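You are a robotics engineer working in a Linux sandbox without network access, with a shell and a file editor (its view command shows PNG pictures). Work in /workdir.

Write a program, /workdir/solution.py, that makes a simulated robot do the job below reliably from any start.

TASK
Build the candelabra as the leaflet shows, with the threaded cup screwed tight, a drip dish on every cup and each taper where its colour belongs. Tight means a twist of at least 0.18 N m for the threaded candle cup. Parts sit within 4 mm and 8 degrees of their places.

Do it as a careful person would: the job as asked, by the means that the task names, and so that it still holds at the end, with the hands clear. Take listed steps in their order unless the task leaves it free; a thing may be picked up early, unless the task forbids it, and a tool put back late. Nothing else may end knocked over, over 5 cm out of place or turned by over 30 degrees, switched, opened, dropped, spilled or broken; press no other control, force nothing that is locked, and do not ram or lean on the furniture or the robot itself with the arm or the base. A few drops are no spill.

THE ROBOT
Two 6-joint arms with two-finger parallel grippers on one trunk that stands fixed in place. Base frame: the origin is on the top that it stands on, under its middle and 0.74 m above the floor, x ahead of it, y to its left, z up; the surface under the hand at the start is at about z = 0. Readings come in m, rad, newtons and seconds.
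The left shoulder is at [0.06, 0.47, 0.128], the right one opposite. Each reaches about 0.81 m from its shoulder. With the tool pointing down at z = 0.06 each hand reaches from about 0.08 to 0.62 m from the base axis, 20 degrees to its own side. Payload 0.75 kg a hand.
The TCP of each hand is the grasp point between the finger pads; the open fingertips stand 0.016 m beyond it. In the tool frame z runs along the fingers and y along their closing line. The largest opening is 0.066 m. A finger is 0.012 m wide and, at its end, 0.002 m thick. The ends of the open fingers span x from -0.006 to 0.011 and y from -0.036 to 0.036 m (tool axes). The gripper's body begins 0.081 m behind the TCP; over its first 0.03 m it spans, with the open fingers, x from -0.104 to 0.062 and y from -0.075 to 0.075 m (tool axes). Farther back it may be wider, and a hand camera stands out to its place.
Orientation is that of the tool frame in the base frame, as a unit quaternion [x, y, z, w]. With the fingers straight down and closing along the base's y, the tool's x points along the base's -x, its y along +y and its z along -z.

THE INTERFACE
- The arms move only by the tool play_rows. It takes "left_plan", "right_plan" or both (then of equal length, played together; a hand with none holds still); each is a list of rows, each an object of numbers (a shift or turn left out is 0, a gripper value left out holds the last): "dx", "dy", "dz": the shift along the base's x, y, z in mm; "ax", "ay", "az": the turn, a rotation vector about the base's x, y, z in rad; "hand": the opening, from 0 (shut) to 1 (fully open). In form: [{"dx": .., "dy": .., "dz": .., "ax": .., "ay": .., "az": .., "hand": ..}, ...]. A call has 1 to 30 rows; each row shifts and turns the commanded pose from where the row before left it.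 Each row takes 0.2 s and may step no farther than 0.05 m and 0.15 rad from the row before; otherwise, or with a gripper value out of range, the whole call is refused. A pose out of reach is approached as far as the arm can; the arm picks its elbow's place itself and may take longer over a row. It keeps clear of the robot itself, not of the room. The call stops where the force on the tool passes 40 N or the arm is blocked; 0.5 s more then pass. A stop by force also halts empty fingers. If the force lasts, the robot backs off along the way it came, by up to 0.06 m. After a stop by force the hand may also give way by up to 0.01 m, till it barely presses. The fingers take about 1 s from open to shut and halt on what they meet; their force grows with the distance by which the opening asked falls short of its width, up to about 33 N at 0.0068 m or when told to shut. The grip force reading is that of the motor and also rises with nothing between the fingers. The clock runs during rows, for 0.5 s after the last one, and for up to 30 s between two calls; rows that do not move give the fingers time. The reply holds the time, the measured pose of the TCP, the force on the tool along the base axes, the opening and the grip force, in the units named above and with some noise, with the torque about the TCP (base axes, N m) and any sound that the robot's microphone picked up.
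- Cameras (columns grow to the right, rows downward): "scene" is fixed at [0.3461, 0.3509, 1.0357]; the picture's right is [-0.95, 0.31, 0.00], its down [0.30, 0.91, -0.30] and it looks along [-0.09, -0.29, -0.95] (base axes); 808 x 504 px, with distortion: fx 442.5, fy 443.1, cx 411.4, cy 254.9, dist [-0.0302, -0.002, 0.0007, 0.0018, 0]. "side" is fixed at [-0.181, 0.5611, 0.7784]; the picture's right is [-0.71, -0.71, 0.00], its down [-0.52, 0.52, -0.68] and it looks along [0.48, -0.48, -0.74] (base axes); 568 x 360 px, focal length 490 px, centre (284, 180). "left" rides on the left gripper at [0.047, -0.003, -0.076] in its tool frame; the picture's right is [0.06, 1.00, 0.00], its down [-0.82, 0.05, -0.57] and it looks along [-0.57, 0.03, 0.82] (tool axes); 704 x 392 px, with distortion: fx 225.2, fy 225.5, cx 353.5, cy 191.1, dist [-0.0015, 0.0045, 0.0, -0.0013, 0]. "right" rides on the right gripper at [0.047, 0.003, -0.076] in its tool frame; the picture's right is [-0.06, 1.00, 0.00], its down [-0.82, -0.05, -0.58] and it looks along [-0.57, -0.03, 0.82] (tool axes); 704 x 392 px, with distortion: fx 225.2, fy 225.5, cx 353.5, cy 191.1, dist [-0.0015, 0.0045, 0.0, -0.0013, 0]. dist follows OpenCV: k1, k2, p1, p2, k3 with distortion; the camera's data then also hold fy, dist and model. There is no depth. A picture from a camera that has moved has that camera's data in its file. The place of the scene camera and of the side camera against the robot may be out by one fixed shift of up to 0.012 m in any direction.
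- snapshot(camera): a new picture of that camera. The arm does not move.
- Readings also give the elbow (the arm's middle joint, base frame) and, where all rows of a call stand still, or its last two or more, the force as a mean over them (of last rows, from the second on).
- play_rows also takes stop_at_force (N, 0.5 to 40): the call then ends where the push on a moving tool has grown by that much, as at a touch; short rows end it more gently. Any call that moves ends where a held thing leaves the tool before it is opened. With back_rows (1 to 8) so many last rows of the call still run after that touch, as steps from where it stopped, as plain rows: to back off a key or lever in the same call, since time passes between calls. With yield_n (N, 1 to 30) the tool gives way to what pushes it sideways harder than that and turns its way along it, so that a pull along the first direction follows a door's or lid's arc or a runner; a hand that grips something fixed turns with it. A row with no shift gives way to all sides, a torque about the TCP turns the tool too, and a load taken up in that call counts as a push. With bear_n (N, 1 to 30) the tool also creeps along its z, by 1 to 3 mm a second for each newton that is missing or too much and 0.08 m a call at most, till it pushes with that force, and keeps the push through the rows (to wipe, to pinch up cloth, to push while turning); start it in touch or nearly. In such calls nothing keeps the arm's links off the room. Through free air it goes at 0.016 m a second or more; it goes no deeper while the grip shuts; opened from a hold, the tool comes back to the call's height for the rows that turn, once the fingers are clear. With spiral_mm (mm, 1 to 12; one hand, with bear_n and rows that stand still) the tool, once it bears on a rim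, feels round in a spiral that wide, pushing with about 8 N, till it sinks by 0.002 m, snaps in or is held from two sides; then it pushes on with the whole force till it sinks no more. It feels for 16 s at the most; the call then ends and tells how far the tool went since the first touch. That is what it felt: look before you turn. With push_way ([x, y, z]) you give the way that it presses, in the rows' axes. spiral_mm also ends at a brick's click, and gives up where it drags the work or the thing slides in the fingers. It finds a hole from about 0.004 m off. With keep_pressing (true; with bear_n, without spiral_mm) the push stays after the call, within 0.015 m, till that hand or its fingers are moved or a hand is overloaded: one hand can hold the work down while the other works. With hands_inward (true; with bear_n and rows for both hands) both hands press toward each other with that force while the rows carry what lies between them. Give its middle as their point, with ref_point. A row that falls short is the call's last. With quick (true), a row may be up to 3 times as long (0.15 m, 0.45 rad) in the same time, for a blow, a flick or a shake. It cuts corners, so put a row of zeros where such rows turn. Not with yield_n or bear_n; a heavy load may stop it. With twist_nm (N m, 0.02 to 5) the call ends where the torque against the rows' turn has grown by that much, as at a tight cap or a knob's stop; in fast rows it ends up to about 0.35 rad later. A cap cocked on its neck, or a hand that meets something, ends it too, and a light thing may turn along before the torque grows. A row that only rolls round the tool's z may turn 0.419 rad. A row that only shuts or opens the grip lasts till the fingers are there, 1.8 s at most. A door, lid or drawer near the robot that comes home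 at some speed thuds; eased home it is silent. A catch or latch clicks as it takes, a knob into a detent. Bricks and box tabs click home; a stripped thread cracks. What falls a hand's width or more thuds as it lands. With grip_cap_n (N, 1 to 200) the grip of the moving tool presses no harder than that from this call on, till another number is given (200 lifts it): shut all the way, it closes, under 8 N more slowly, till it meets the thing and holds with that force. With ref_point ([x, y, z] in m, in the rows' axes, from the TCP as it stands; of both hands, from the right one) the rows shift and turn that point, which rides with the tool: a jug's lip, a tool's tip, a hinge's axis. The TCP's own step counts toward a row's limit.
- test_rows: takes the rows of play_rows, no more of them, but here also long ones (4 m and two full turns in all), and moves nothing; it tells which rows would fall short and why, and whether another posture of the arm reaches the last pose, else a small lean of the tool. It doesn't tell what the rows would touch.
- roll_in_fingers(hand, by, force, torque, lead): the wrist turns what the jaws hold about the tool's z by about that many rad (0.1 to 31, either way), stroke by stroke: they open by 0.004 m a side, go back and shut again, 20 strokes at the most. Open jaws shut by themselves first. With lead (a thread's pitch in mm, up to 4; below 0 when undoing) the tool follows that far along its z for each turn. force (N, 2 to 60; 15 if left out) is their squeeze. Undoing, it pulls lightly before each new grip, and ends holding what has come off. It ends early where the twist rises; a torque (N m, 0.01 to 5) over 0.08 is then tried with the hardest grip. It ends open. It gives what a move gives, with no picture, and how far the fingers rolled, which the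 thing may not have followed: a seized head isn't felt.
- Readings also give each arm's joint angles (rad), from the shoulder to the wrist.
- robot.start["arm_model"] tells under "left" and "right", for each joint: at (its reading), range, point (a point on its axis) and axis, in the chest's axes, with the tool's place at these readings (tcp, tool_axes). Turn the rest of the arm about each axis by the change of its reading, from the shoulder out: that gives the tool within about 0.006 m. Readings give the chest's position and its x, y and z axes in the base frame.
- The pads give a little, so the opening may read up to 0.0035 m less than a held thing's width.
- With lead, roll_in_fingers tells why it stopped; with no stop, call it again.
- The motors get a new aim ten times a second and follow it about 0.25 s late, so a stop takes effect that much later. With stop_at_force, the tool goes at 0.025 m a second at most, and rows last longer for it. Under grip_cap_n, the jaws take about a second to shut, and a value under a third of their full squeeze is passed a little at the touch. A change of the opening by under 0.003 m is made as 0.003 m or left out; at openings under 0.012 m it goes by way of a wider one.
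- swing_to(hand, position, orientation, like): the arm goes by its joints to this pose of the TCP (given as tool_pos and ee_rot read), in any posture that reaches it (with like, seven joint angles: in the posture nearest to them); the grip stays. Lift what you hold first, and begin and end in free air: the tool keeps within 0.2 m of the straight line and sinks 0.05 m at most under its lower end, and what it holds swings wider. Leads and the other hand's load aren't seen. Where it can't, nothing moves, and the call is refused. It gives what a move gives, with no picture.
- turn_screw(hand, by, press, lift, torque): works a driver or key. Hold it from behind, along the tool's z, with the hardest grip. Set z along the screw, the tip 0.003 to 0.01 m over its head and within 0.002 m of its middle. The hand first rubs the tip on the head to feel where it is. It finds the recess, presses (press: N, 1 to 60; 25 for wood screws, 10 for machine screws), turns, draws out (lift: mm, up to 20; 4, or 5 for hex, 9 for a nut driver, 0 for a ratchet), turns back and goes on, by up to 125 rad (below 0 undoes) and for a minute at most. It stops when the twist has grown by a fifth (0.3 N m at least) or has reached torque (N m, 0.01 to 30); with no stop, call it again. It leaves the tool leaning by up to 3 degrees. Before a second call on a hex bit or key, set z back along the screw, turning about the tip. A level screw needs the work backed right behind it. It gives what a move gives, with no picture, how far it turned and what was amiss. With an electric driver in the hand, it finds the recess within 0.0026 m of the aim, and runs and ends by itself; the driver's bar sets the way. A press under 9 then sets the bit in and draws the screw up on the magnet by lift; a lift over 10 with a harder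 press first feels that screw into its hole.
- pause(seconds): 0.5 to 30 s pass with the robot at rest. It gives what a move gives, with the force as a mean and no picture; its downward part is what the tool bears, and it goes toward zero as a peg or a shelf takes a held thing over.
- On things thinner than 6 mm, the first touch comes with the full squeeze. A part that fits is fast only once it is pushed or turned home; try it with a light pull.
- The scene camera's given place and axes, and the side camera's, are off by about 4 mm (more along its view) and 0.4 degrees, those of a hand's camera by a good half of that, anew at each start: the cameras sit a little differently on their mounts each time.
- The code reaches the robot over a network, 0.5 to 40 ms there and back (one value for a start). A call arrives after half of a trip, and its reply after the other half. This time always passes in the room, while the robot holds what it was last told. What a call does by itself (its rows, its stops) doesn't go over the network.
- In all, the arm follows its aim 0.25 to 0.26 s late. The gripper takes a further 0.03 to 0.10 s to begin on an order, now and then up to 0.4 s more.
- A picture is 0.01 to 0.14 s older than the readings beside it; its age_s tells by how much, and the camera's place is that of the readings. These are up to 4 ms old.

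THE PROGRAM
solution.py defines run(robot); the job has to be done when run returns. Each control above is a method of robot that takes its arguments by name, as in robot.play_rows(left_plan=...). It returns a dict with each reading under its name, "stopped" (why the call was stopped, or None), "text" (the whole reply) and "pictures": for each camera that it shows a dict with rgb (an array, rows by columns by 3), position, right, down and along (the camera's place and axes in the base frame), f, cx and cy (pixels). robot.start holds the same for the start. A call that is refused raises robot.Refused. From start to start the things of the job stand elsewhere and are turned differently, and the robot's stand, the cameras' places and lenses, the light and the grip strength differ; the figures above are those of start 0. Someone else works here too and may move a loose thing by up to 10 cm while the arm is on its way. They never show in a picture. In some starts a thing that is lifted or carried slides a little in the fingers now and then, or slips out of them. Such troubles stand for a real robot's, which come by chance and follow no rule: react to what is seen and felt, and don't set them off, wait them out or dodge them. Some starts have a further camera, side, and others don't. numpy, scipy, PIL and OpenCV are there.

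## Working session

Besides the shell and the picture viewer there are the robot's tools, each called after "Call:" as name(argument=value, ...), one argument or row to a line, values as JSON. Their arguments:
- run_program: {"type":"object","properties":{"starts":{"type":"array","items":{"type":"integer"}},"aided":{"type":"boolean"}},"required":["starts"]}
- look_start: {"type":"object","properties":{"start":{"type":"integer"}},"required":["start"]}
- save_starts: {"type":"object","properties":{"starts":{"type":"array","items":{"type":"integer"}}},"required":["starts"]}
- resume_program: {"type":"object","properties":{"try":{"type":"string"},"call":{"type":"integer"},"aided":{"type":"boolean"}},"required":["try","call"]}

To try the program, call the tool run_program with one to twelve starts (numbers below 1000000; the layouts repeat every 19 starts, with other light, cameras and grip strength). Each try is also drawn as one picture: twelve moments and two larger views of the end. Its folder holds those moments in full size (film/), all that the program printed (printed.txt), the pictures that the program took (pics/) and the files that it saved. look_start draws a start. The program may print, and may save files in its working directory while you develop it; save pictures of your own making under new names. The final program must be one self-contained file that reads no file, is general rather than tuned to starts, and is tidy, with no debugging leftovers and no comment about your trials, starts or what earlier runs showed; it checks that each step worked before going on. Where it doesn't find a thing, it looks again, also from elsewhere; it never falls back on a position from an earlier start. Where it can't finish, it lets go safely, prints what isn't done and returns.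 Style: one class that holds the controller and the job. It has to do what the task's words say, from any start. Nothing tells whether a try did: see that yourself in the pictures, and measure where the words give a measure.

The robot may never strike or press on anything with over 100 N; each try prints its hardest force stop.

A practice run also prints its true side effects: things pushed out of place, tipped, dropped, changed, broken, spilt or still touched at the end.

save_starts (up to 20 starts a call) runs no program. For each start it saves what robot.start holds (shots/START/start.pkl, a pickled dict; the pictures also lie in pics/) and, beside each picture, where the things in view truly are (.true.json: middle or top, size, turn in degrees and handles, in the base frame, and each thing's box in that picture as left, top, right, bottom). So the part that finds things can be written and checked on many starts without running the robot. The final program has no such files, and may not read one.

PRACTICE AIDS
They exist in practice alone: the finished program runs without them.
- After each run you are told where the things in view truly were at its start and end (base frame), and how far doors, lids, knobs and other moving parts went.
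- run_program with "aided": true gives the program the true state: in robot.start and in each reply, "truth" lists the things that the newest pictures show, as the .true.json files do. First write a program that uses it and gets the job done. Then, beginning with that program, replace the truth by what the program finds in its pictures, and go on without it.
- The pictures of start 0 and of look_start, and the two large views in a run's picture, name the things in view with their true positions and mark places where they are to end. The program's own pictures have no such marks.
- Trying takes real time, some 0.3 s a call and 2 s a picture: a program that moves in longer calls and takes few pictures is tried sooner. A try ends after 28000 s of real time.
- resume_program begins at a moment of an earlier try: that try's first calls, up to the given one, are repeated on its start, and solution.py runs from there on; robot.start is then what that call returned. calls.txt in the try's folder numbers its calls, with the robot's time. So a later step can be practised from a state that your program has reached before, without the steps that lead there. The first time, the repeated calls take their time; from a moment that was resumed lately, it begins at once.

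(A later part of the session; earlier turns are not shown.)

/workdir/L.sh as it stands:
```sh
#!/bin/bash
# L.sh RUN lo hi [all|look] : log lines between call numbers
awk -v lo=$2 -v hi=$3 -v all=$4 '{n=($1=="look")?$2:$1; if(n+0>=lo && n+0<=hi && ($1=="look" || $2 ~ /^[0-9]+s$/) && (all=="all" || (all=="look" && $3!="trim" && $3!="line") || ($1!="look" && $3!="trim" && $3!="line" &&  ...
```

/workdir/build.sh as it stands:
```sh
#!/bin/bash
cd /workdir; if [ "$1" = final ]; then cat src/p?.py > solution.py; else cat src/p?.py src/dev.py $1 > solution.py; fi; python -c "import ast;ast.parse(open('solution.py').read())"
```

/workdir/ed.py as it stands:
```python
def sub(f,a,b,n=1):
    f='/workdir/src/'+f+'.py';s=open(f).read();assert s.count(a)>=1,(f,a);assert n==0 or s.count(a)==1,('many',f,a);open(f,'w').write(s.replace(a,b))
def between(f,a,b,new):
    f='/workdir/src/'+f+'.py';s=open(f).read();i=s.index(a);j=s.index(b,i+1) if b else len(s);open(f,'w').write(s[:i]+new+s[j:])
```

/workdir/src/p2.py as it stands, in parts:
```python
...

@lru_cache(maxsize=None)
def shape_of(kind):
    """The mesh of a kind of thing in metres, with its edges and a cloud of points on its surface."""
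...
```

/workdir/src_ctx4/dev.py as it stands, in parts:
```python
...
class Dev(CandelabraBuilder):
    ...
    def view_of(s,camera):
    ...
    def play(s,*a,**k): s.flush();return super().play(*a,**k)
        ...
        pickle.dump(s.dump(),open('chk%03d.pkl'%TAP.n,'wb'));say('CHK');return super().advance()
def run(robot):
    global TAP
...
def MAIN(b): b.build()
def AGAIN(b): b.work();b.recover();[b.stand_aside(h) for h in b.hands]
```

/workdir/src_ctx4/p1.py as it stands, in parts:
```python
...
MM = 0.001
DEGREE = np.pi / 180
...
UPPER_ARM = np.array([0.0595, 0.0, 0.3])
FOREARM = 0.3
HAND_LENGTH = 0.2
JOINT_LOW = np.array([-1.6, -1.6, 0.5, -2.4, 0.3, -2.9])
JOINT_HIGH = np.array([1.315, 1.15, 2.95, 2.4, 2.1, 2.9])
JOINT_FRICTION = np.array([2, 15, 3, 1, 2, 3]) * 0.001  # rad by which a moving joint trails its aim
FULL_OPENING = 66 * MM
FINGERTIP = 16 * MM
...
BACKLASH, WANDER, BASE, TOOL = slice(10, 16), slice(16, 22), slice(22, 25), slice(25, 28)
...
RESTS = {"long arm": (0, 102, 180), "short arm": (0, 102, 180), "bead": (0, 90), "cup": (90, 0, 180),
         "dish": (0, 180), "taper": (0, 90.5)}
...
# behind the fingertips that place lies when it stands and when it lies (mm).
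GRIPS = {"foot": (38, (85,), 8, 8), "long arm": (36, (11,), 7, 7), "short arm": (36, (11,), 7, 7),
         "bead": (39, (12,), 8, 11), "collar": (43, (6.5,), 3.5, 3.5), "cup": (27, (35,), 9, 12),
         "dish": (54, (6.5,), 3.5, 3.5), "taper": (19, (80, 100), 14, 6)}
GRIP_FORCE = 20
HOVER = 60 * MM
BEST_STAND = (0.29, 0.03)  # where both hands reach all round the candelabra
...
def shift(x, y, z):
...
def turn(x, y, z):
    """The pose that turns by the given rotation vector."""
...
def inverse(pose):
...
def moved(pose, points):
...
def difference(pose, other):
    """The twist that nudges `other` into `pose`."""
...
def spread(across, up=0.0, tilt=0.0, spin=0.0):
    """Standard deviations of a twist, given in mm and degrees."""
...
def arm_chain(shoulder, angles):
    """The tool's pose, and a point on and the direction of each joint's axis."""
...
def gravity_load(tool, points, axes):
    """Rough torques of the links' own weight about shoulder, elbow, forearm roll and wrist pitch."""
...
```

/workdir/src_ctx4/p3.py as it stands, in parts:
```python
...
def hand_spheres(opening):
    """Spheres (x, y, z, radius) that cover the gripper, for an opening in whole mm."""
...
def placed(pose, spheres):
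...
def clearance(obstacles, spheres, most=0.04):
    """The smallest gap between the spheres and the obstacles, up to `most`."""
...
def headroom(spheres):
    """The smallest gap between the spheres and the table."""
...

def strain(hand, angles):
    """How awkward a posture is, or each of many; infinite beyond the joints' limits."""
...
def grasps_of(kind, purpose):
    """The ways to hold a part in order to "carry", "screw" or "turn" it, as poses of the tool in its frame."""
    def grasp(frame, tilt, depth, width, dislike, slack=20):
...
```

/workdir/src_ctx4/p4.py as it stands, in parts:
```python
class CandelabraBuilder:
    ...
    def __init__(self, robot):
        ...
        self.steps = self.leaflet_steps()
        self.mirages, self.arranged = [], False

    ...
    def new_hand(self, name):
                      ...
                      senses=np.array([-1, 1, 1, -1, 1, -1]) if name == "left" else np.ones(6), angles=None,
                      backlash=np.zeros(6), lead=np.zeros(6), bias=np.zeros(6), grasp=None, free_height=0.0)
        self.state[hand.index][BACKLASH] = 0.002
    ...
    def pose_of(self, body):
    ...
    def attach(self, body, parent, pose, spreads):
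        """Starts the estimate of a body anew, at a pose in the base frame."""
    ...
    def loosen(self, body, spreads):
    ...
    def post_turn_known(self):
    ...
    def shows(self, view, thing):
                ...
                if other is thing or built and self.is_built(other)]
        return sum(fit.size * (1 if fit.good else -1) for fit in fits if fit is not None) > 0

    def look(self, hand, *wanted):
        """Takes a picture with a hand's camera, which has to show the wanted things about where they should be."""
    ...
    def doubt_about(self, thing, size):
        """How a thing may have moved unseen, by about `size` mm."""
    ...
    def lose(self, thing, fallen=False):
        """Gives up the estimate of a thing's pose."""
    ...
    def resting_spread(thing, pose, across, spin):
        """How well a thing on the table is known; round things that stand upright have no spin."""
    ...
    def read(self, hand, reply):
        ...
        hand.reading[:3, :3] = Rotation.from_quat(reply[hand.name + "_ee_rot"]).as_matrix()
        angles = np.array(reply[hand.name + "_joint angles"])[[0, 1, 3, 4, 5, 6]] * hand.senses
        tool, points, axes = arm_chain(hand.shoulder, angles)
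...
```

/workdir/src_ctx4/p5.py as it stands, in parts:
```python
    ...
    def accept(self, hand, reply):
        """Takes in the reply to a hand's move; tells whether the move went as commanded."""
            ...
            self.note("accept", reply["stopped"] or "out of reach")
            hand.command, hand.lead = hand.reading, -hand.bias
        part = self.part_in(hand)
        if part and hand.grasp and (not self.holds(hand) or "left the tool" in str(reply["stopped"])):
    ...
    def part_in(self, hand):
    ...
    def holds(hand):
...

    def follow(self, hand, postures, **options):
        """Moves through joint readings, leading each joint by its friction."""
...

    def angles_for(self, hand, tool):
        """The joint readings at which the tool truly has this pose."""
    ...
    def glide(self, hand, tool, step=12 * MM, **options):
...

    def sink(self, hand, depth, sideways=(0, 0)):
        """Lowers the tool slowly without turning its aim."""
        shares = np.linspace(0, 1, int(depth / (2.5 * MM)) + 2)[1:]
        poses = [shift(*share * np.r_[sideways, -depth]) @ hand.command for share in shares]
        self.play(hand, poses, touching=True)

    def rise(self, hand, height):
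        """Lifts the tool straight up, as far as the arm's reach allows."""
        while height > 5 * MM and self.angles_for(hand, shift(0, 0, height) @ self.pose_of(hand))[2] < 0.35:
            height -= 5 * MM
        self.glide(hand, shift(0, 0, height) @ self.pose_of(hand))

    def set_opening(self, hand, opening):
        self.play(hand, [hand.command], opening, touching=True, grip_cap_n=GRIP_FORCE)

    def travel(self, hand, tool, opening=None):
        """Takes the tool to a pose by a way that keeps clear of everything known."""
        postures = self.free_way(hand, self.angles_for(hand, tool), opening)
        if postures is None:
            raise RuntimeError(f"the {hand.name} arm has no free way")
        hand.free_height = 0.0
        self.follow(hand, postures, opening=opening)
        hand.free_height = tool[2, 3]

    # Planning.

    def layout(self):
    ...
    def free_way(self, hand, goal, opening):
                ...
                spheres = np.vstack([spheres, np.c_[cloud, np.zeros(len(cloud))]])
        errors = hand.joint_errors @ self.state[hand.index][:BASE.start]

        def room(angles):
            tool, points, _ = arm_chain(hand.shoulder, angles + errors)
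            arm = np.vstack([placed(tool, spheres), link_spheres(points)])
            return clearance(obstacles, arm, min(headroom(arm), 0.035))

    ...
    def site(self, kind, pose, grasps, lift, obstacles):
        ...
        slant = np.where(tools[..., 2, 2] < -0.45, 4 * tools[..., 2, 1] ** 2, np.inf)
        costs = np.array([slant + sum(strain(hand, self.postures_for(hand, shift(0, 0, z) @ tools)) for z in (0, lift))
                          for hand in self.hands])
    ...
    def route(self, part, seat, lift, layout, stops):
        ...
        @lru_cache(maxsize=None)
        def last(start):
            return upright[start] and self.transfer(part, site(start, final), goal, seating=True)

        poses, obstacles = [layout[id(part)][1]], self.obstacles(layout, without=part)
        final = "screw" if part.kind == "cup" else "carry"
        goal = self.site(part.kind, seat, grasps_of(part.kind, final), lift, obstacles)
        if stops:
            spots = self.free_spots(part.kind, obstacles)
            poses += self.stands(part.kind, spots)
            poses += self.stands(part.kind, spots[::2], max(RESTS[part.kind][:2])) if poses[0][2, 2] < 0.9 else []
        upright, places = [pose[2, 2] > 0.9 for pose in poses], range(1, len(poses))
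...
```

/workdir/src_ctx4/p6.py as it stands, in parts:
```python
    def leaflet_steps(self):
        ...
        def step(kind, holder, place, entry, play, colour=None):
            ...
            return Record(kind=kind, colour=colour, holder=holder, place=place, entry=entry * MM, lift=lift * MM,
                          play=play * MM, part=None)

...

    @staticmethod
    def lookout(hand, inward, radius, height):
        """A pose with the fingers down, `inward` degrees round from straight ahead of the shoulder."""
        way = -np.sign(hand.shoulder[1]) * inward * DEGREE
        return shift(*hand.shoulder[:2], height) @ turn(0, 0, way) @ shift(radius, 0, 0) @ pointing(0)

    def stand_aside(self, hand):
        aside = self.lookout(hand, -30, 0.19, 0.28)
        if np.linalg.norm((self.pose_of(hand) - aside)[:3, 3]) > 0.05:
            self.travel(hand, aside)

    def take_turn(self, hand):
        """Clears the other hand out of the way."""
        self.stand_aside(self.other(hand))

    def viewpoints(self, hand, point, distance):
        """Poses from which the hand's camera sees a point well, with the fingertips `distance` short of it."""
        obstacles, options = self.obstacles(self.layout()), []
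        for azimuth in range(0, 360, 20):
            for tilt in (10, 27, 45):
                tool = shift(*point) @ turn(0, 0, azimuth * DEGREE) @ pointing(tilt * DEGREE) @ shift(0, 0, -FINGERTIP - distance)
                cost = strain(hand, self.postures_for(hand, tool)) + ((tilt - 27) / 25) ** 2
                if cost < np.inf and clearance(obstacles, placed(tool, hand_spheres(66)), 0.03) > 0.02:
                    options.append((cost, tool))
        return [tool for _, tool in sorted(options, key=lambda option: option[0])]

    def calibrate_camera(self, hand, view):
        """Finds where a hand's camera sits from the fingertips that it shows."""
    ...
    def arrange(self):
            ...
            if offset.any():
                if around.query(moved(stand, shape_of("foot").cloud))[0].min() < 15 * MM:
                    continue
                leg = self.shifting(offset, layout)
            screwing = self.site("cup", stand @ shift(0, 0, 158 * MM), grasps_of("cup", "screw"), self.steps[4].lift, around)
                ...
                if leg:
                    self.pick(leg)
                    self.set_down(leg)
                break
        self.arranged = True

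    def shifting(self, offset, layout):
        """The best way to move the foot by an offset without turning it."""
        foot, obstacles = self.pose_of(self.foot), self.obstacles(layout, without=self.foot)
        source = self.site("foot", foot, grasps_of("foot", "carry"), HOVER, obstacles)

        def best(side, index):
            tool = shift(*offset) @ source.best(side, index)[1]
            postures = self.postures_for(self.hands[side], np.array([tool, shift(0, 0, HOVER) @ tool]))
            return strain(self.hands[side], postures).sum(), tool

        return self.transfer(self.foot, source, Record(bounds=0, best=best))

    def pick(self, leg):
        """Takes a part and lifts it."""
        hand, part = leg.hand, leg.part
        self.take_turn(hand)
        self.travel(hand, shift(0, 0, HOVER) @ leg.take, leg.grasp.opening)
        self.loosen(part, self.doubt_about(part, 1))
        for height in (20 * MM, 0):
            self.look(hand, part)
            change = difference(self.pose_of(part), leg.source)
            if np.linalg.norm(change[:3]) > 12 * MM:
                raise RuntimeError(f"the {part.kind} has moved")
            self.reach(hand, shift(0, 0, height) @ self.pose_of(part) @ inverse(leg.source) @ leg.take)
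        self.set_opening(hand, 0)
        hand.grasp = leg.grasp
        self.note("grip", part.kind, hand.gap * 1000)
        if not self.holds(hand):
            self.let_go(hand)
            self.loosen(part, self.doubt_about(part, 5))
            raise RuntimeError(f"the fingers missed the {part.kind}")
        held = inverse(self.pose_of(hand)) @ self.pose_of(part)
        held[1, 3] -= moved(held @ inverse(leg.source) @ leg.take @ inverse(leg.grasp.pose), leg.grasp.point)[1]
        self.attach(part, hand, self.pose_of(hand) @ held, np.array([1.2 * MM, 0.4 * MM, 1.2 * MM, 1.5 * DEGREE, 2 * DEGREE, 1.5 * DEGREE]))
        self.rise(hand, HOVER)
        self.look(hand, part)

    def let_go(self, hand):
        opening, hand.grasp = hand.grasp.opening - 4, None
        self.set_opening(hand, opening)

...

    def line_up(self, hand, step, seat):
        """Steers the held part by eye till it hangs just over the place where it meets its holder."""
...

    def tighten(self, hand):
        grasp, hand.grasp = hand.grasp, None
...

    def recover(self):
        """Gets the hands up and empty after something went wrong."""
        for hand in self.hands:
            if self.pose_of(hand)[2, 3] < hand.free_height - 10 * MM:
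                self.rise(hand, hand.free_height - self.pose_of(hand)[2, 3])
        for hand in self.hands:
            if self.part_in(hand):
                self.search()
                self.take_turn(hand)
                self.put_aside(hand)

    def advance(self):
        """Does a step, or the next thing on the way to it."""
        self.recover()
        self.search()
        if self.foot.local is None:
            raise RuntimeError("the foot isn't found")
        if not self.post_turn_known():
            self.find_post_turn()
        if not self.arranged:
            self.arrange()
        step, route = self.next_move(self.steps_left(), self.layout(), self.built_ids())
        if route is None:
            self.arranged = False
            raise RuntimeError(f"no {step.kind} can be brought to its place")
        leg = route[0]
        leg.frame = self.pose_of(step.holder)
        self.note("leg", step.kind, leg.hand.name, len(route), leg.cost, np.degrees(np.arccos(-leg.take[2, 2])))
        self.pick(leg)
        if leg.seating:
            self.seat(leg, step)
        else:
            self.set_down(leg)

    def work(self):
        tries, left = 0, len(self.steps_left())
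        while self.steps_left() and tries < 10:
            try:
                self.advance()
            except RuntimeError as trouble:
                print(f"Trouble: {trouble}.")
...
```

```bash
cd /workdir && ./L.sh 018_start8 247 400 all | cut -c1-120 | grep -v "look" | head -90
```

```text
247 688s left [0.1 0.2 0.1 | 1.3 -0.5 -0.0]
247 688s CHK
247 688s leg dish right 1 1.08 27.03
260 712s grip dish 51.50
268 721s line [-0.4 0.8 -9.9 | -0.2 -0.2 0.1]
269 723s trim [0.2 -1.8 -9.4 | -0.7 0.2 0.0]
270 725s trim [-0.6 -0.5 -2.0 | -0.7 0.3 0.2]
271 726s trim [1.0 -0.1 0.5 | -0.6 0.2 0.2]
272 728s trim [0.1 -0.8 -1.5 | -0.5 0.2 0.5]
273 729s trim [0.4 -0.9 -1.1 | -0.5 0.2 0.5]
274 729s line [0.1 -0.9 -1.1 | -0.5 0.3 0.4]
275 731s trim [0.4 1.1 3.2 | -0.2 0.1 0.5]
276 733s trim [-1.0 0.9 1.0 | -0.3 0.1 0.4]
277 734s trim [-1.0 -0.1 -1.0 | -0.4 0.2 0.4]
278 736s trim [0.0 -0.4 -0.0 | -0.3 0.1 0.6]
279 736s line [0.2 -0.6 0.0 | -0.4 0.2 0.5]
280 737s lowered [-0.2 -0.7 3.5 | -0.3 0.2 0.4]
281 737s entered [-0.2 -1.1 3.3 | -0.4 0.3 0.4]
281 737s down [-0.3 -1.0 -22.7 | -0.4 0.3 0.4]
282 740s down [-1.5 0.7 -3.1 | -0.5 0.5 0.7]
283 741s down [-1.6 -0.4 -2.6 | -0.9 0.4 1.0]
284 742s down [-1.6 -1.0 -1.9 | -1.2 0.5 0.9]
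285 743s down [-1.7 -1.2 -1.5 | -1.6 0.7 1.2]
286 744s down [-1.7 -1.6 -1.1 | -2.0 0.7 1.4]
287 744s down [-1.8 -1.8 -0.4 | -2.3 1.0 1.5]
288 744s seated [-1.3 -2.2 -1.7 | -0.1 0.7 1.6]
291 748s left [-0.4 -0.9 -0.9 | 0.3 0.9 0.0]
291 748s CHK
291 748s leg dish left 1 1.97 26.90
298 766s grip dish 52.30
305 776s line [-0.8 -0.2 -5.9 | -0.2 0.3 0.0]
306 777s trim [-2.2 2.4 -5.1 | 0.2 0.5 -0.2]
307 779s trim [-1.7 1.1 -1.1 | 0.0 0.6 -0.2]
308 780s trim [-0.3 0.3 0.2 | -0.2 0.5 -0.0]
309 780s line [-0.4 0.3 0.3 | -0.1 0.5 -0.0]
310 782s lowered [0.3 0.6 3.6 | 0.1 0.7 -0.1]
311 782s entered [0.4 1.1 4.0 | 0.0 0.7 -0.1]
311 782s down [0.3 1.2 -22.0 | 0.0 0.7 -0.1]
312 785s down [1.5 0.3 -3.0 | 0.3 0.9 0.2]
313 786s down [1.7 0.6 -2.1 | 0.4 0.5 0.1]
314 787s down [1.9 1.5 -0.7 | 0.7 0.3 0.0]
315 787s seated [2.0 1.6 -1.7 | 0.4 0.5 -0.0]
318 791s left [0.4 -0.1 -0.5 | 0.3 0.1 -0.0]
318 791s CHK
318 791s leg dish left 1 1.48 27.07
328 807s grip dish 52.30
332 815s TROUBLE the foot isn't where it was
332 815s CHK
348 853s down [3.3 -3.4 9.2 | -1.0 -1.1 -0.0]
357 875s leg dish left 1 0.94 14.99
369 902s grip dish 53.00
378 912s line [-0.7 0.4 -8.8 | 0.1 0.1 0.1]
379 914s trim [-1.6 0.8 -6.2 | 0.5 0.5 0.4]
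380 915s trim [1.0 0.7 -1.2 | 0.5 0.5 0.5]
381 917s trim [-0.9 -0.9 -1.5 | 0.4 0.5 0.5]
382 918s trim [-0.5 -1.1 -0.3 | 0.5 0.4 0.5]
383 920s trim [0.9 -0.3 -1.5 | 0.5 0.4 0.6]
384 920s line [0.8 -0.2 -1.6 | 0.5 0.5 0.6]
385 922s trim [-0.3 0.6 -1.6 | 0.9 0.6 0.4]
386 924s trim [-1.0 -0.9 -0.7 | 0.7 0.6 0.5]
387 925s trim [0.2 -0.2 -0.9 | 0.8 0.6 0.5]
388 925s line [0.3 -0.2 -0.8 | 0.8 0.6 0.6]
389 927s lowered [0.3 -0.1 2.9 | 1.0 0.8 0.4]
390 927s entered [0.3 -0.2 2.8 | 1.0 0.8 0.4]
390 927s down [0.1 -0.1 -23.2 | 1.0 0.8 0.4]
391 930s down [1.0 -1.2 -7.7 | 1.5 1.0 0.3]
392 931s down [0.8 -0.4 -3.2 | 2.0 1.3 0.2]
393 932s down [0.3 1.4 -3.1 | 2.5 1.4 0.3]
394 933s down [0.4 2.3 -0.7 | 3.0 1.7 0.7]
395 933s seated [-0.1 2.7 -1.3 | 1.3 1.2 0.6]
398 937s left [0.2 1.3 -0.9 | 0.5 0.2 -0.0]
398 937s CHK
398 937s leg dish right 1 2.91 39.93
```

```bash
cd /workdir && cp -r src src_ctx5
cat > e6.py <<'E'
from ed import *
sub('p1','''JOINT_LOW = np.array([-1.6, -1.6,''','''JOINT_LOW = np.array([-1.6, -1.45,''')
sub('p1','''JOINT_FRICTION = np.array([2, 15, 3, 1, 2, 3]) * 0.001  # rad by which a moving joint trails its aim
''','''JOINT_READINGS = [0, 1, 3, 4, 5, 6]

# The soft joints: rad by which one trails its aim, and rad more of that and of sag for each N m that it bears.
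JOINT_FRICTION = np.array([3, 10, 3, 2.5, 4, 3]) * 0.001
LOAD_FRICTION = np.array([0, 1.85, 1.5, 0, 0, 0]) * 0.001
JOINT_SAG = np.array([0, 3.6, 2.2, 7, 0, 0]) * 0.001
''')
sub('p1','"foot": (38, (85,), 8, 8)','"foot": (40, (62,), 8, 8)')
sub('p1','"dish": (54, (6.5,), 3.5, 3.5)','"dish": (53, (7.5,), 3.5, 3.5)')
sub('p1','GRIP_FORCE = 20\n','GRIP_FORCE, HARDEST_GRIP = 20, 200\n')
between('p3','def strain(','@lru_cache(maxsize=None)\ndef grasps_of','''def body_room(angles):
    """How far the hand keeps from its own shoulder, and the wrist from the waist's axis, beyond what they must."""
    _, lean, bend, roll, pitch, _ = np.moveaxis(angles, -1, 0)
    across = UPPER_ARM[0] * np.cos(bend) - UPPER_ARM[2] * np.sin(bend)
    along = UPPER_ARM[0] * np.sin(bend) + UPPER_ARM[2] * np.cos(bend) + FOREARM
    palm = np.sqrt(across ** 2 + along ** 2 + 0.13 ** 2
                   + 2 * 0.13 * (across * np.sin(pitch) * np.cos(roll) + along * np.cos(pitch)))
    return np.minimum(palm - 0.18, across * np.cos(lean + bend) + along * np.sin(lean + bend) - 0.06)


def strain(hand, angles):
    """How awkward a posture is, or each of many; infinite beyond the joints' limits."""
    angles = angles * [-np.sign(hand.shoulder[1]), 1, 1, 1, 1, 1]
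    margins, room = np.minimum(angles - JOINT_LOW, JOINT_HIGH - angles), body_room(angles) - 0.015
    cost = np.exp(-np.abs(margins) / [0.08, 0.2, 0.2, 0.2, 0.2, 0.2]) + [0, 0, 0, 0.15, 0, 0.08] * angles ** 2
    return np.where(np.minimum(margins.min(axis=-1), room) < 0, np.inf, cost.sum(axis=-1) + np.exp(-np.abs(room) / 0.02))


''')
sub('p4','''backlash=np.zeros(6), lead=np.zeros(6), bias=np.zeros(6), grasp=None, free_height=0.0)''',
'''backlash=np.zeros(6), headings=np.zeros(6), bias=np.zeros(6), command_known=False, grasp=None,
                      free_height=0.0)''')
sub('p4','self.mirages, self.arranged = [], False','self.mirages, self.setbacks, self.attempt, self.arranged = [], [], None, False')
sub('p4','''        return sum(fit.size * (1 if fit.good else -1) for fit in fits if fit is not None) > 0''',
'''        return sum(fit.size * (fit.good - 0.3) for fit in fits if fit is not None) > 0''')
sub('p4','''        angles = np.array(reply[hand.name + "_joint angles"])[[0, 1, 3, 4, 5, 6]] * hand.senses''',
'''        hand.joints = np.array(reply[hand.name + "_joint angles"], float)
        angles = hand.joints[JOINT_READINGS] * hand.senses''')
sub('p5','''            hand.command, hand.lead = hand.reading, -hand.bias
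''','''            hand.command, hand.command_known = hand.reading, False
            hand.headings, hand.bias = np.zeros(6), np.zeros(6)
''')
between('p5','    def follow(','    def angles_for','''    @staticmethod
    def aim_for(hand, angles):
        """Where the soft joints have to be sent to come to these readings."""
        load = np.r_[0, gravity_load(*arm_chain(hand.shoulder, angles)), 0]
        return angles + hand.bias - JOINT_SAG * load + hand.headings * (JOINT_FRICTION + LOAD_FRICTION * np.abs(load))

    def follow(self, hand, postures, **options):
        """Moves through joint readings, and learns by how much the joints fall short of them."""
        aims = []
        for before, after in zip([hand.angles, *postures], postures):
            hand.headings = np.where(np.abs(after - before) > 0.0004, np.sign(after - before), hand.headings)
            aims += [self.aim_for(hand, angles) for angles in ([after] if aims else [before, after])]
        if self.play(hand, [arm_chain(hand.shoulder, aim)[0] for aim in aims], **options) and not options.get("touching"):
            hand.bias = np.clip(hand.bias + postures[-1] - hand.angles, -0.04, 0.04)

    def fix_command(self, hand):
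        """Names the pose that the arm is to hold, since the rows count from one that isn't known after a stop."""
        tool = arm_chain(hand.shoulder, self.aim_for(hand, hand.angles))[0]
        try:
            reply = self.robot.swing_to(hand=hand.name, position=tool[:3, 3].tolist(), like=hand.joints.tolist(),
                                        orientation=Rotation.from_matrix(tool[:3, :3]).as_quat().tolist())
        except self.robot.Refused:
            return
        hand.command, hand.command_known = tool, True
        self.accept(hand, reply)

''')
between('p5','    def sink(','    def rise','''    def sink(self, hand, depth, sideways=(0, 0)):
        """Lowers the tool slowly without turning its aim."""
        shares = np.linspace(0, 1, int(depth / (2.6 * MM)) + 2)[1:]
        poses = [shift(*share * np.r_[sideways, -depth]) @ hand.command for share in shares]
        return self.play(hand, poses, touching=True)

    def lower(self, hand, goal, firmly_below=0.0):
        """Lowers the held part to a pose, or till it meets something; gives the height that is left.

        Only within `firmly_below` of the goal, where the part slides in a guide, is it pushed on past a first check.
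        """
        def miss():
            return difference(goal, self.pose_of(self.part_in(hand)))[:3]

        checks, steered = 0, np.zeros(2)
        while checks <= 2 * (4 * MM < -miss()[2] < firmly_below) and -miss()[2] > 1.2 * MM:
            before = miss()
            depth = np.clip(-before[2], 3 * MM, 5 * MM)
            sideways = np.clip(steered + 0.5 * before[:2], -3 * MM, 3 * MM) - steered
            steered += sideways
            moved_on = self.sink(hand, depth, sideways)
            self.note("down", np.r_[miss(), 0, 0, 0])
            checks += 3 * (not moved_on) + ((miss() - before)[2] < 0.3 * depth)
        return -miss()[2]

''')
sub('p5','''    def set_opening(self, hand, opening):
        self.play(hand, [hand.command], opening, touching=True, grip_cap_n=GRIP_FORCE)''',
'''    def set_opening(self, hand, opening, force=GRIP_FORCE):
        self.play(hand, [hand.command], opening, touching=True, grip_cap_n=force)''')
sub('p5','''        postures = self.free_way(hand, self.angles_for(hand, tool), opening)
        if postures is None:''','''        hand.bias = np.zeros(6)
        if not hand.command_known:
            self.fix_command(hand)
        postures = self.free_way(hand, self.angles_for(hand, tool), opening)
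        if postures is None:''')
sub('p5','''        errors = hand.joint_errors @ self.state[hand.index][:BASE.start]
''','''        errors = hand.joint_errors @ self.state[hand.index][:BASE.start]
        floor = 0.17 * (self.foot.local is None)
''')
sub('p5','min(headroom(arm), 0.035))','min(headroom(arm) - floor, body_room(angles), 0.035))')
sub('p5','''        costs = np.array([slant + sum(''','''        slant += sum(3 * np.exp(-np.linalg.norm((tools - tool) * [2, 2, 2, 25], axis=(2, 3))) for tool in self.setbacks)
        costs = np.array([slant + sum(''')
sub('p5','''        def last(start):
            return upright[start] and self.transfer(part, site(start, final), goal, seating=True)
''','''        def last(start):
            purpose = "screw" if part.kind == "cup" else "carry" if upright[start] else "turn"
            if upright[start] or part.kind == "taper":
                return self.transfer(part, site(start, purpose), goal(purpose), seating=True)
            return None

        @lru_cache(maxsize=None)
        def goal(purpose):
            return self.site(part.kind, seat, grasps_of(part.kind, purpose), lift, obstacles)
''')
sub('p5','''        final = "screw" if part.kind == "cup" else "carry"
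        goal = self.site(part.kind, seat, grasps_of(part.kind, final), lift, obstacles)
''','')
E
python e6.py && grep -n "step(\"dish\"" src/p6.py
```

```text
17:        steps += [step("dish", holder, shift(x * MM, 0, 20 * MM), 26, 0.65) for holder, x, _ in cups]
```

```bash
cd /workdir && cat > e7.py <<'E'
from ed import *
sub('p6','''                if leg:
                    self.pick(leg)
                    self.set_down(leg)
''','''                if leg:
                    self.drag_foot(leg, offset)
''')
sub('p6','''                if around.query(moved(stand, shape_of("foot").cloud))[0].min() < 15 * MM:
                    continue
''','''                swept = [moved(pose, shape_of(kind).cloud[::5]) + share * offset for share in (0.3, 0.6, 1)
                         for key, (kind, pose) in layout.items() if key in built]
                if around.query(np.vstack(swept), distance_upper_bound=0.1)[0].min() < 15 * MM:
                    continue
''')
between('p6','    def shifting(','    def line_up','''    def shifting(self, offset, layout):
        """The best way to slide the foot by an offset without turning it."""
        foot, obstacles = self.pose_of(self.foot), self.obstacles(layout, without=self.foot)
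        around = self.obstacles({key: entry for key, entry in layout.items() if key not in self.built_ids()})
        source = self.site("foot", foot, grasps_of("foot", "carry"), HOVER, obstacles)

        def best(side, index):
            take = source.best(side, index)[1]
            tools = np.array([shift(*share * offset + [0, 0, z]) @ take for share, z in ((0.5, 0), (1, 0), (1, HOVER))])
            room = min(clearance(around, placed(tool, hand_spheres(66))) for tool in tools)
            return strain(self.hands[side], self.postures_for(self.hands[side], tools)).sum() if room > 8 * MM else np.inf, tools[1]

        return self.transfer(self.foot, source, Record(bounds=0, best=best))

    def drag_foot(self, leg, offset):
        """Slides the foot over the table, since it is too heavy to lift."""
        hand = leg.hand
        self.grip(leg, HARDEST_GRIP)
        start = self.pose_of(hand)
        try:
            self.glide(hand, shift(*offset + [0, 0, 3 * MM]) @ start, step=5 * MM, touching=True)
        finally:
            self.follow(hand, [hand.angles], touching=True)
            rest = shift(*(self.pose_of(hand) - start)[:2, 3], 0) @ leg.source
            self.let_go(hand)
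            self.attach(self.foot, None, rest, spread(5, 0.2, 0.2))
            self.loosen(self.post, spread(0, spin=30))
        self.rise(hand, HOVER)
        self.look(hand, self.foot)

    def grip(self, leg, force):
        """Steers the open fingers round a part and shuts them."""
        hand, part = leg.hand, leg.part
        self.attempt, held = leg.take, inverse(leg.take) @ leg.source
        self.take_turn(hand)
        self.travel(hand, shift(0, 0, HOVER) @ leg.take, leg.grasp.opening)
        self.loosen(part, self.doubt_about(part, 1))
        for height in (20 * MM, 0):
            self.look(hand, part)
            if np.linalg.norm((self.pose_of(part) - leg.source)[:3, 3]) > 12 * MM:
                raise RuntimeError(f"the {part.kind} has moved")
            self.reach(hand, shift(0, 0, height) @ self.pose_of(part) @ inverse(held), (3 if height else 1.2) * MM)
        self.set_opening(hand, 0, force)
        hand.grasp = Record(**{**vars(leg.grasp), "pose": inverse(held)}, step=None)
        self.note("grip", part.kind, hand.gap * 1000)
        if not self.holds(hand):
            self.let_go(hand)
            self.loosen(part, self.doubt_about(part, 5))
            raise RuntimeError(f"the fingers missed the {part.kind}")

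    def pick(self, leg):
        """Takes a part and lifts it."""
        hand, part = leg.hand, leg.part
        self.grip(leg, GRIP_FORCE)
        held = inverse(self.pose_of(hand)) @ self.pose_of(part)
        held[1, 3] -= moved(held @ hand.grasp.pose @ inverse(leg.grasp.pose), leg.grasp.point)[1]
        self.attach(part, hand, self.pose_of(hand) @ held, spread(1.2, 1.2, 1.5, 1.5) * [1, 0.3, 1, 1, 1.3, 1])
        self.rise(hand, HOVER)
        self.look(hand, part)

    def let_go(self, hand):
        opening, hand.grasp = hand.grasp.opening - 4, None
        self.set_opening(hand, opening)

    def tool_for(self, hand, pose):
        """The tool's pose at which the held part has the given one."""
        return pose @ inverse(self.pose_of(self.part_in(hand))) @ self.pose_of(hand)

    def set_down(self, hand, target):
        """Sets the held part down on the table."""
        part, self.attempt = self.part_in(hand), target @ hand.grasp.pose
        self.travel(hand, self.tool_for(hand, shift(0, 0, HOVER) @ target))
        self.loosen(part, self.doubt_about(part, 0.7))
        self.look(hand, part)
        self.glide(hand, self.tool_for(hand, shift(0, 0, 10 * MM) @ target))
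        self.lower(hand, shift(*(self.pose_of(part) - target)[:2, 3], -2 * MM) @ target, HOVER)
        rest = shift(*(self.pose_of(part) - target)[:2, 3], 0) @ target
        self.let_go(hand)
        self.attach(part, None, rest, self.resting_spread(part, rest, 3, 3))
        part.fallen = True
        if 0.5 < rest[2, 2] < 0.98:
            self.lose(part)
        self.rise(hand, HOVER)
        if part.local is not None:
            self.look(hand, part)

    def get_rid_of(self, hand):
        """Takes what a hand was left holding to its seat by another way, or else to a free spot on the table."""
        part, step, obstacles = self.part_in(hand), hand.grasp.step, self.obstacles(self.layout())

        def target_for(pose, lift, most):
            cost, tool = self.site(part.kind, pose, [hand.grasp], lift, obstacles).best(int(hand is self.hands[1]), 0)
            return tool @ inverse(hand.grasp.pose) if cost < most else None

        self.take_turn(hand)
        if step and self.arranged and self.post_turn_known():
            target = target_for(self.pose_of(step.holder) @ step.place, step.lift, 9)
            if target is not None:
                return self.seat(hand, step, inverse(self.pose_of(step.holder)) @ target)
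        for tilt in (0, *RESTS.get(part.kind, ())):
            for stand in self.stands(part.kind, self.free_spots(part.kind, obstacles), tilt):
                target = target_for(stand, HOVER, 12)
                if target is not None:
                    return self.set_down(hand, target)
        raise RuntimeError(f"there is no room to set the {part.kind} down")

    def seat(self, hand, step, place):
        """Brings the held part to its place on the step's holder and lets go of it there."""
        part, holder, hand.grasp.step = self.part_in(hand), step.holder, step

        def seat(height, aside=(0, 0)):
            return self.pose_of(holder) @ shift(*aside, height) @ place

        self.attempt = seat(0) @ hand.grasp.pose
        self.travel(hand, self.tool_for(hand, seat(step.lift)))
        self.loosen(part, self.doubt_about(part, 0.7))
        self.loosen(self.foot, spread(1.5))
        self.look(hand, part, holder)
        self.glide(hand, self.tool_for(hand, seat(step.entry + 10 * MM)), step=4 * MM)
        for attempt in range(14):
            aside = step.play * np.sqrt(attempt) * np.array([np.cos(2.4 * attempt), np.sin(2.4 * attempt)])
            self.line_up(hand, step, lambda height: seat(step.entry + height, aside))
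            left = self.lower(hand, seat(0), step.entry - 7 * MM)
            self.note("lowered", attempt, difference(seat(0), self.pose_of(part)))
            self.loosen(part, self.doubt_about(part, 0.4))
            self.loosen(self.foot, spread(0.5))
            self.look(hand, part, holder)
            self.note("looked", attempt, difference(seat(0), self.pose_of(part)))
            if left < step.short:
                break
            self.play(hand, [shift(0, 0, z) @ hand.command for z in np.linspace(0, step.entry + 10 * MM - left, 6)[1:]])
            self.loosen(self.foot, spread(0.5))
        else:
            raise RuntimeError(f"the {part.kind} doesn't go into its place")
        if part.kind == "cup":
            self.tighten(hand, step)
        self.let_go(hand)
        self.attach(part, holder, seat(0), spread(0.6, 0.6, 1.5, 2 * part.kind.endswith("arm")))
        self.loosen(self.foot, spread(1.5))
        self.loosen(self.post, spread(0, spin=1.5))
        step.part = part
        self.rise(hand, HOVER)
        self.verify(hand, step)
        self.note("left", difference(seat(0), self.pose_of(part)))

    def verify(self, hand, step):
        """Makes sure by eye that a part sits in its place; if it doesn't, its step is to be done again."""
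        part = step.part
        for attempt in range(4):
            if attempt:
                tools = self.viewpoints(hand, moved(self.pose_of(part), shape_of(part.kind).middle), 0.07)
                if tools:
                    self.travel(hand, tools[5 * (attempt - 1) % len(tools)])
                self.loosen(part, spread(0.6, 0.6, 1.5))
            fit = self.look(hand, part).fits.get(id(part))
            if fit is not None and fit.good:
                return
        step.part = None
        self.lose(part, fallen=True)
        raise RuntimeError(f"the {part.kind} doesn't sit in its place")

''')
between('p6','    def line_up','    def tighten','''    def line_up(self, hand, step, over_entry):
        """Steers the held part by eye till it hangs just over the place where it meets its holder."""
        part = self.part_in(hand)

        def miss():
            return difference(over_entry(3.5 * MM), self.pose_of(part))

        def lined_up():
            return np.hypot(*miss()[:2]) < step.play and abs(miss()[2]) < 2 * MM

        for _ in range(10):
            self.look(hand, part, step.holder)
            error = miss()
            self.note("line", error)
            if np.hypot(*error[3:5]) > 2.5 * DEGREE or np.hypot(*error[:2]) > 5 * MM or (
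                    abs(error[5]) > 2 * DEGREE and part.kind.endswith("arm")):
                self.glide(hand, self.tool_for(hand, over_entry(10 * MM)), step=4 * MM)
            elif lined_up():
                return
            for _ in range(5):
                self.trim(hand, 0.7 * miss()[:3])
                self.note("   trim", miss())
                if lined_up():
                    break
        raise RuntimeError(f"the {part.kind} can't be lined up")

''')
sub('p6','def tighten(self, hand):','def tighten(self, hand, step):')
sub('p6','''                          play=play * MM, part=None)''','''                          play=play * MM, short=(8 if kind == "cup" else 4.5) * MM, part=None)''')
between('p6','    def recover(','def run(robot)','''    def recover(self):
        """Gets the hands up after something went wrong, and high if it isn't known where the foot stands."""
        for hand in self.hands:
            height = max(hand.free_height, 0.21 * (self.foot.local is None)) - self.pose_of(hand)[2, 3]
            if height > 10 * MM:
                self.rise(hand, height)

    def advance(self):
        """Does a step, or the next thing on the way to it."""
        self.attempt = None
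        self.recover()
        self.search()
        for hand in self.hands:
            if self.part_in(hand):
                return self.get_rid_of(hand)
        if self.foot.local is None:
            raise RuntimeError("the foot isn't found")
        if not self.post_turn_known():
            return self.find_post_turn()
        if not self.arranged:
            return self.arrange()
        if not self.steps_left():
            return None
        step, route = self.next_move(self.steps_left(), self.layout(), self.built_ids())
        if route is None:
            self.arranged = False
            raise RuntimeError(f"no {step.kind} can be brought to its place")
        leg, place = route[0], inverse(self.pose_of(step.holder)) @ route[0].target
        self.note("leg", step.kind, leg.hand.name, len(route), leg.cost, np.degrees(np.arccos(-leg.take[2, 2])))
        self.pick(leg)
        return self.seat(leg.hand, step, place) if leg.seating else self.set_down(leg.hand, leg.target)

    def tried(self, action):
        """Does something; tells whether it went well, and keeps away in future from a pose at which it didn't."""
        try:
            action()
            return True
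        except (RuntimeError, self.robot.Refused) as trouble:
            print(f"Trouble: {trouble}.")
            self.note("TROUBLE", trouble)
            self.setbacks += [] if self.attempt is None else [self.attempt]
            return False

    def work(self):
        tries, fewest = 0, len(self.steps_left())
        while self.steps_left() and tries < 14:
            self.tried(self.advance)
            tries, fewest = (0, len(self.steps_left())) if len(self.steps_left()) < fewest else (tries + 1, fewest)

    def withdraw(self):
        self.recover()
        for hand in self.hands:
            self.stand_aside(hand)

    def build(self):
        self.survey()
        self.work()
        self.tried(self.withdraw)


''')
sub('dev','def AGAIN(b): b.work();b.recover();[b.stand_aside(h) for h in b.hands]','def AGAIN(b): b.work();b.tried(b.withdraw)')
E
python e7.py && cat > m25.py <<'E'
RESUME=('/workdir/runs/018_start12/look181.pkl',181)
def upgrade(b):
    b.setbacks,b.attempt=[],None
    for h in b.hands: h.headings=np.zeros(6);h.bias=np.zeros(6);h.command_known=False
    for s in b.steps: s.short=(8 if s.kind=='cup' else 4.5)*MM
def tr(b,h,label,snap=True):
    T=''
    if snap:
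        v=b.view_of(h.camera)
        T=[(t['centre'],t['tilt'],t['yaw']) for t in TAP.last['truth'] if 'threaded' in t['name'] or 'foot' in t['name']]
    r=[c[3] for c in TAP.calls if c[1]!='snapshot'];r=r[-1] if r else TAP.start
    b.note(label,T,np.round(b.pose_of(h)[:3,3]*1000,1),'roll %.3f lag %.0f gap %.1f'%(h.angles[5],1000*difference(h.command,h.reading)[5],h.gap*1000),r.get(h.name+'_wrist_force'),r.get(h.name+'_ft_torque'),r.get('stopped'),r.get('heard'))
def rolls(b,h,angle,step,**o):
    n=int(abs(angle)/step)+1;a=angle/n;ax=h.command[:3,2]
    rows=[dict(zip(("dx","dy","dz","ax","ay","az"),map(float,np.r_[ax*a*0.2*(angle>0),ax*a])))]*n
    r=b.robot.play_rows(**{h.name+'_plan':rows},**o)
    if b.accept(h,r): h.command=h.command@shift(0,0,angle*0.2*MM*(angle>0))@turn(0,0,angle);return True
    return False
def AGAIN(b):
    upgrade(b);h=b.hands[0];step=b.steps[4];cup=b.part_in(h)
    b.play(h,[shift(0,0,25*MM)@h.command]);b.fix_command(h)
    place=inverse(b.pose_of(b.post))@b.pose_of(cup);place=shift(0,0,70*MM)@turn(0,0,np.arctan2(place[1,0],place[0,0]))
    def tighten(h,step):
        tr(b,h,'at thread');grasp,h.grasp=h.grasp,None
        for k in range(8):
            ok=rolls(b,h,2.7-h.angles[5],0.3 if k<4 else 0.2,twist_nm=0.12);tr(b,h,'stroke')
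            if not ok: break
            b.set_opening(h,40);rolls(b,h,-2.7-h.angles[5],0.4);tr(b,h,'back');b.set_opening(h,0,10);tr(b,h,'shut',False)
        b.set_opening(h,0,200)
        if h.angles[5]>2: b.set_opening(h,40);rolls(b,h,-2,0.4);b.set_opening(h,0,200)
        for k in range(16):
            rolls(b,h,0.029,0.03);tr(b,h,'slow')
        raise SystemError
    b.tighten=tighten
    d=b.dump;b.dump=lambda:{k:v for k,v in d().items() if k not in('tighten','dump')}
    b.seat(h,step,place)
E
./build.sh m25.py
```

```text
(no output)
```

Call:
resume_program(
  try="018_start12",
  call=181,
  aided=true,
)

```text
start 12: the program ran to its end; ended at 397 s after 98 calls; force stops 0; side effects: candelabra cup is still touched; picture: runs/025_start12/film.png
truly, at the start (base frame, m): candelabra foot middle [0.366, 0.061, 0.085], turned 13.0 degrees; long candelabra arm middle [0.249, 0.325, 0.023], turned -92.0 degrees; china bead middle [0.416, 0.382, 0.012], turned 119.0 degrees; short candelabra arm middle [0.327, 0.294, 0.023], turned -90.0 degrees; china collar middle [0.449, 0.21, 0.005], turned -178.0 degrees; drip dish middle [0.093, 0.011, 0.006], turned 78.0 degrees; blue taper middle [0.42, -0.071, 0.068], turned 0.0 degrees; drip dish middle [0.521, -0.065, 0.006], turned 108.0 degrees; blue taper middle [0.42, -0.227, 0.068], turned 0.0 degrees; drip dish middle [0.224, -0.161, 0.006], turned 119.0 degrees; pink taper middle [0.42, -0.279, 0.068], turned 0.0 degrees; drip dish middle [0.276, -0.259, 0.006], turned -84.0 degrees; pink taper middle [0.42, -0.123, 0.068], turned 0.0 degrees; drip dish middle [0.633, -0.189, 0.006], turned 132.0 degrees; cream taper middle [0.42, -0.175, 0.068], turned 0.0 degrees; threaded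 candle cup middle [0.097, 0.232, 0.019], turned 130.0 degrees
truly, at the end (base frame, m): candelabra foot middle [0.363, 0.061, 0.085], turned 11.0 degrees; long candelabra arm middle [0.363, 0.062, 0.111], turned -170.0 degrees; china bead middle [0.363, 0.062, 0.118], turned 51.0 degrees; short candelabra arm middle [0.363, 0.061, 0.153], turned -79.0 degrees; china collar middle [0.363, 0.061, 0.153], turned 153.0 degrees; drip dish middle [0.093, 0.011, 0.006], turned 78.0 degrees; blue taper middle [0.42, -0.071, 0.068], turned 0.0 degrees; drip dish middle [0.521, -0.065, 0.006], turned 108.0 degrees; blue taper middle [0.42, -0.227, 0.068], turned 0.0 degrees; drip dish middle [0.224, -0.161, 0.006], turned 119.0 degrees; pink taper middle [0.42, -0.279, 0.068], turned 0.0 degrees; drip dish middle [0.276, -0.259, 0.006], turned -84.0 degrees; pink taper middle [0.42, -0.123, 0.068], turned 0.0 degrees; drip dish middle [0.633, -0.189, 0.006], turned 132.0 degrees; cream taper middle [0.42, -0.175, 0.068], turned 0.0 degrees; threaded candle cup middle [0.363, 0.061, 0.182], turned 139.0 degrees
Traceback (most recent call last):
  File "solution.py", line 1711, in run
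    del b.survey;AGAIN(b)
                 ~~~~~^^^
  File "solution.py", line 1754, in AGAIN
    b.seat(h,step,place)
    ~~~~~~^^^^^^^^^^^^^^
  File "solution.py", line 1546, in seat
    self.tighten(hand, step)
    ~~~~~~~~~~~~^^^^^^^^^^^^
  File "solution.py", line 1751, in tighten
    raise SystemError
SystemError
```

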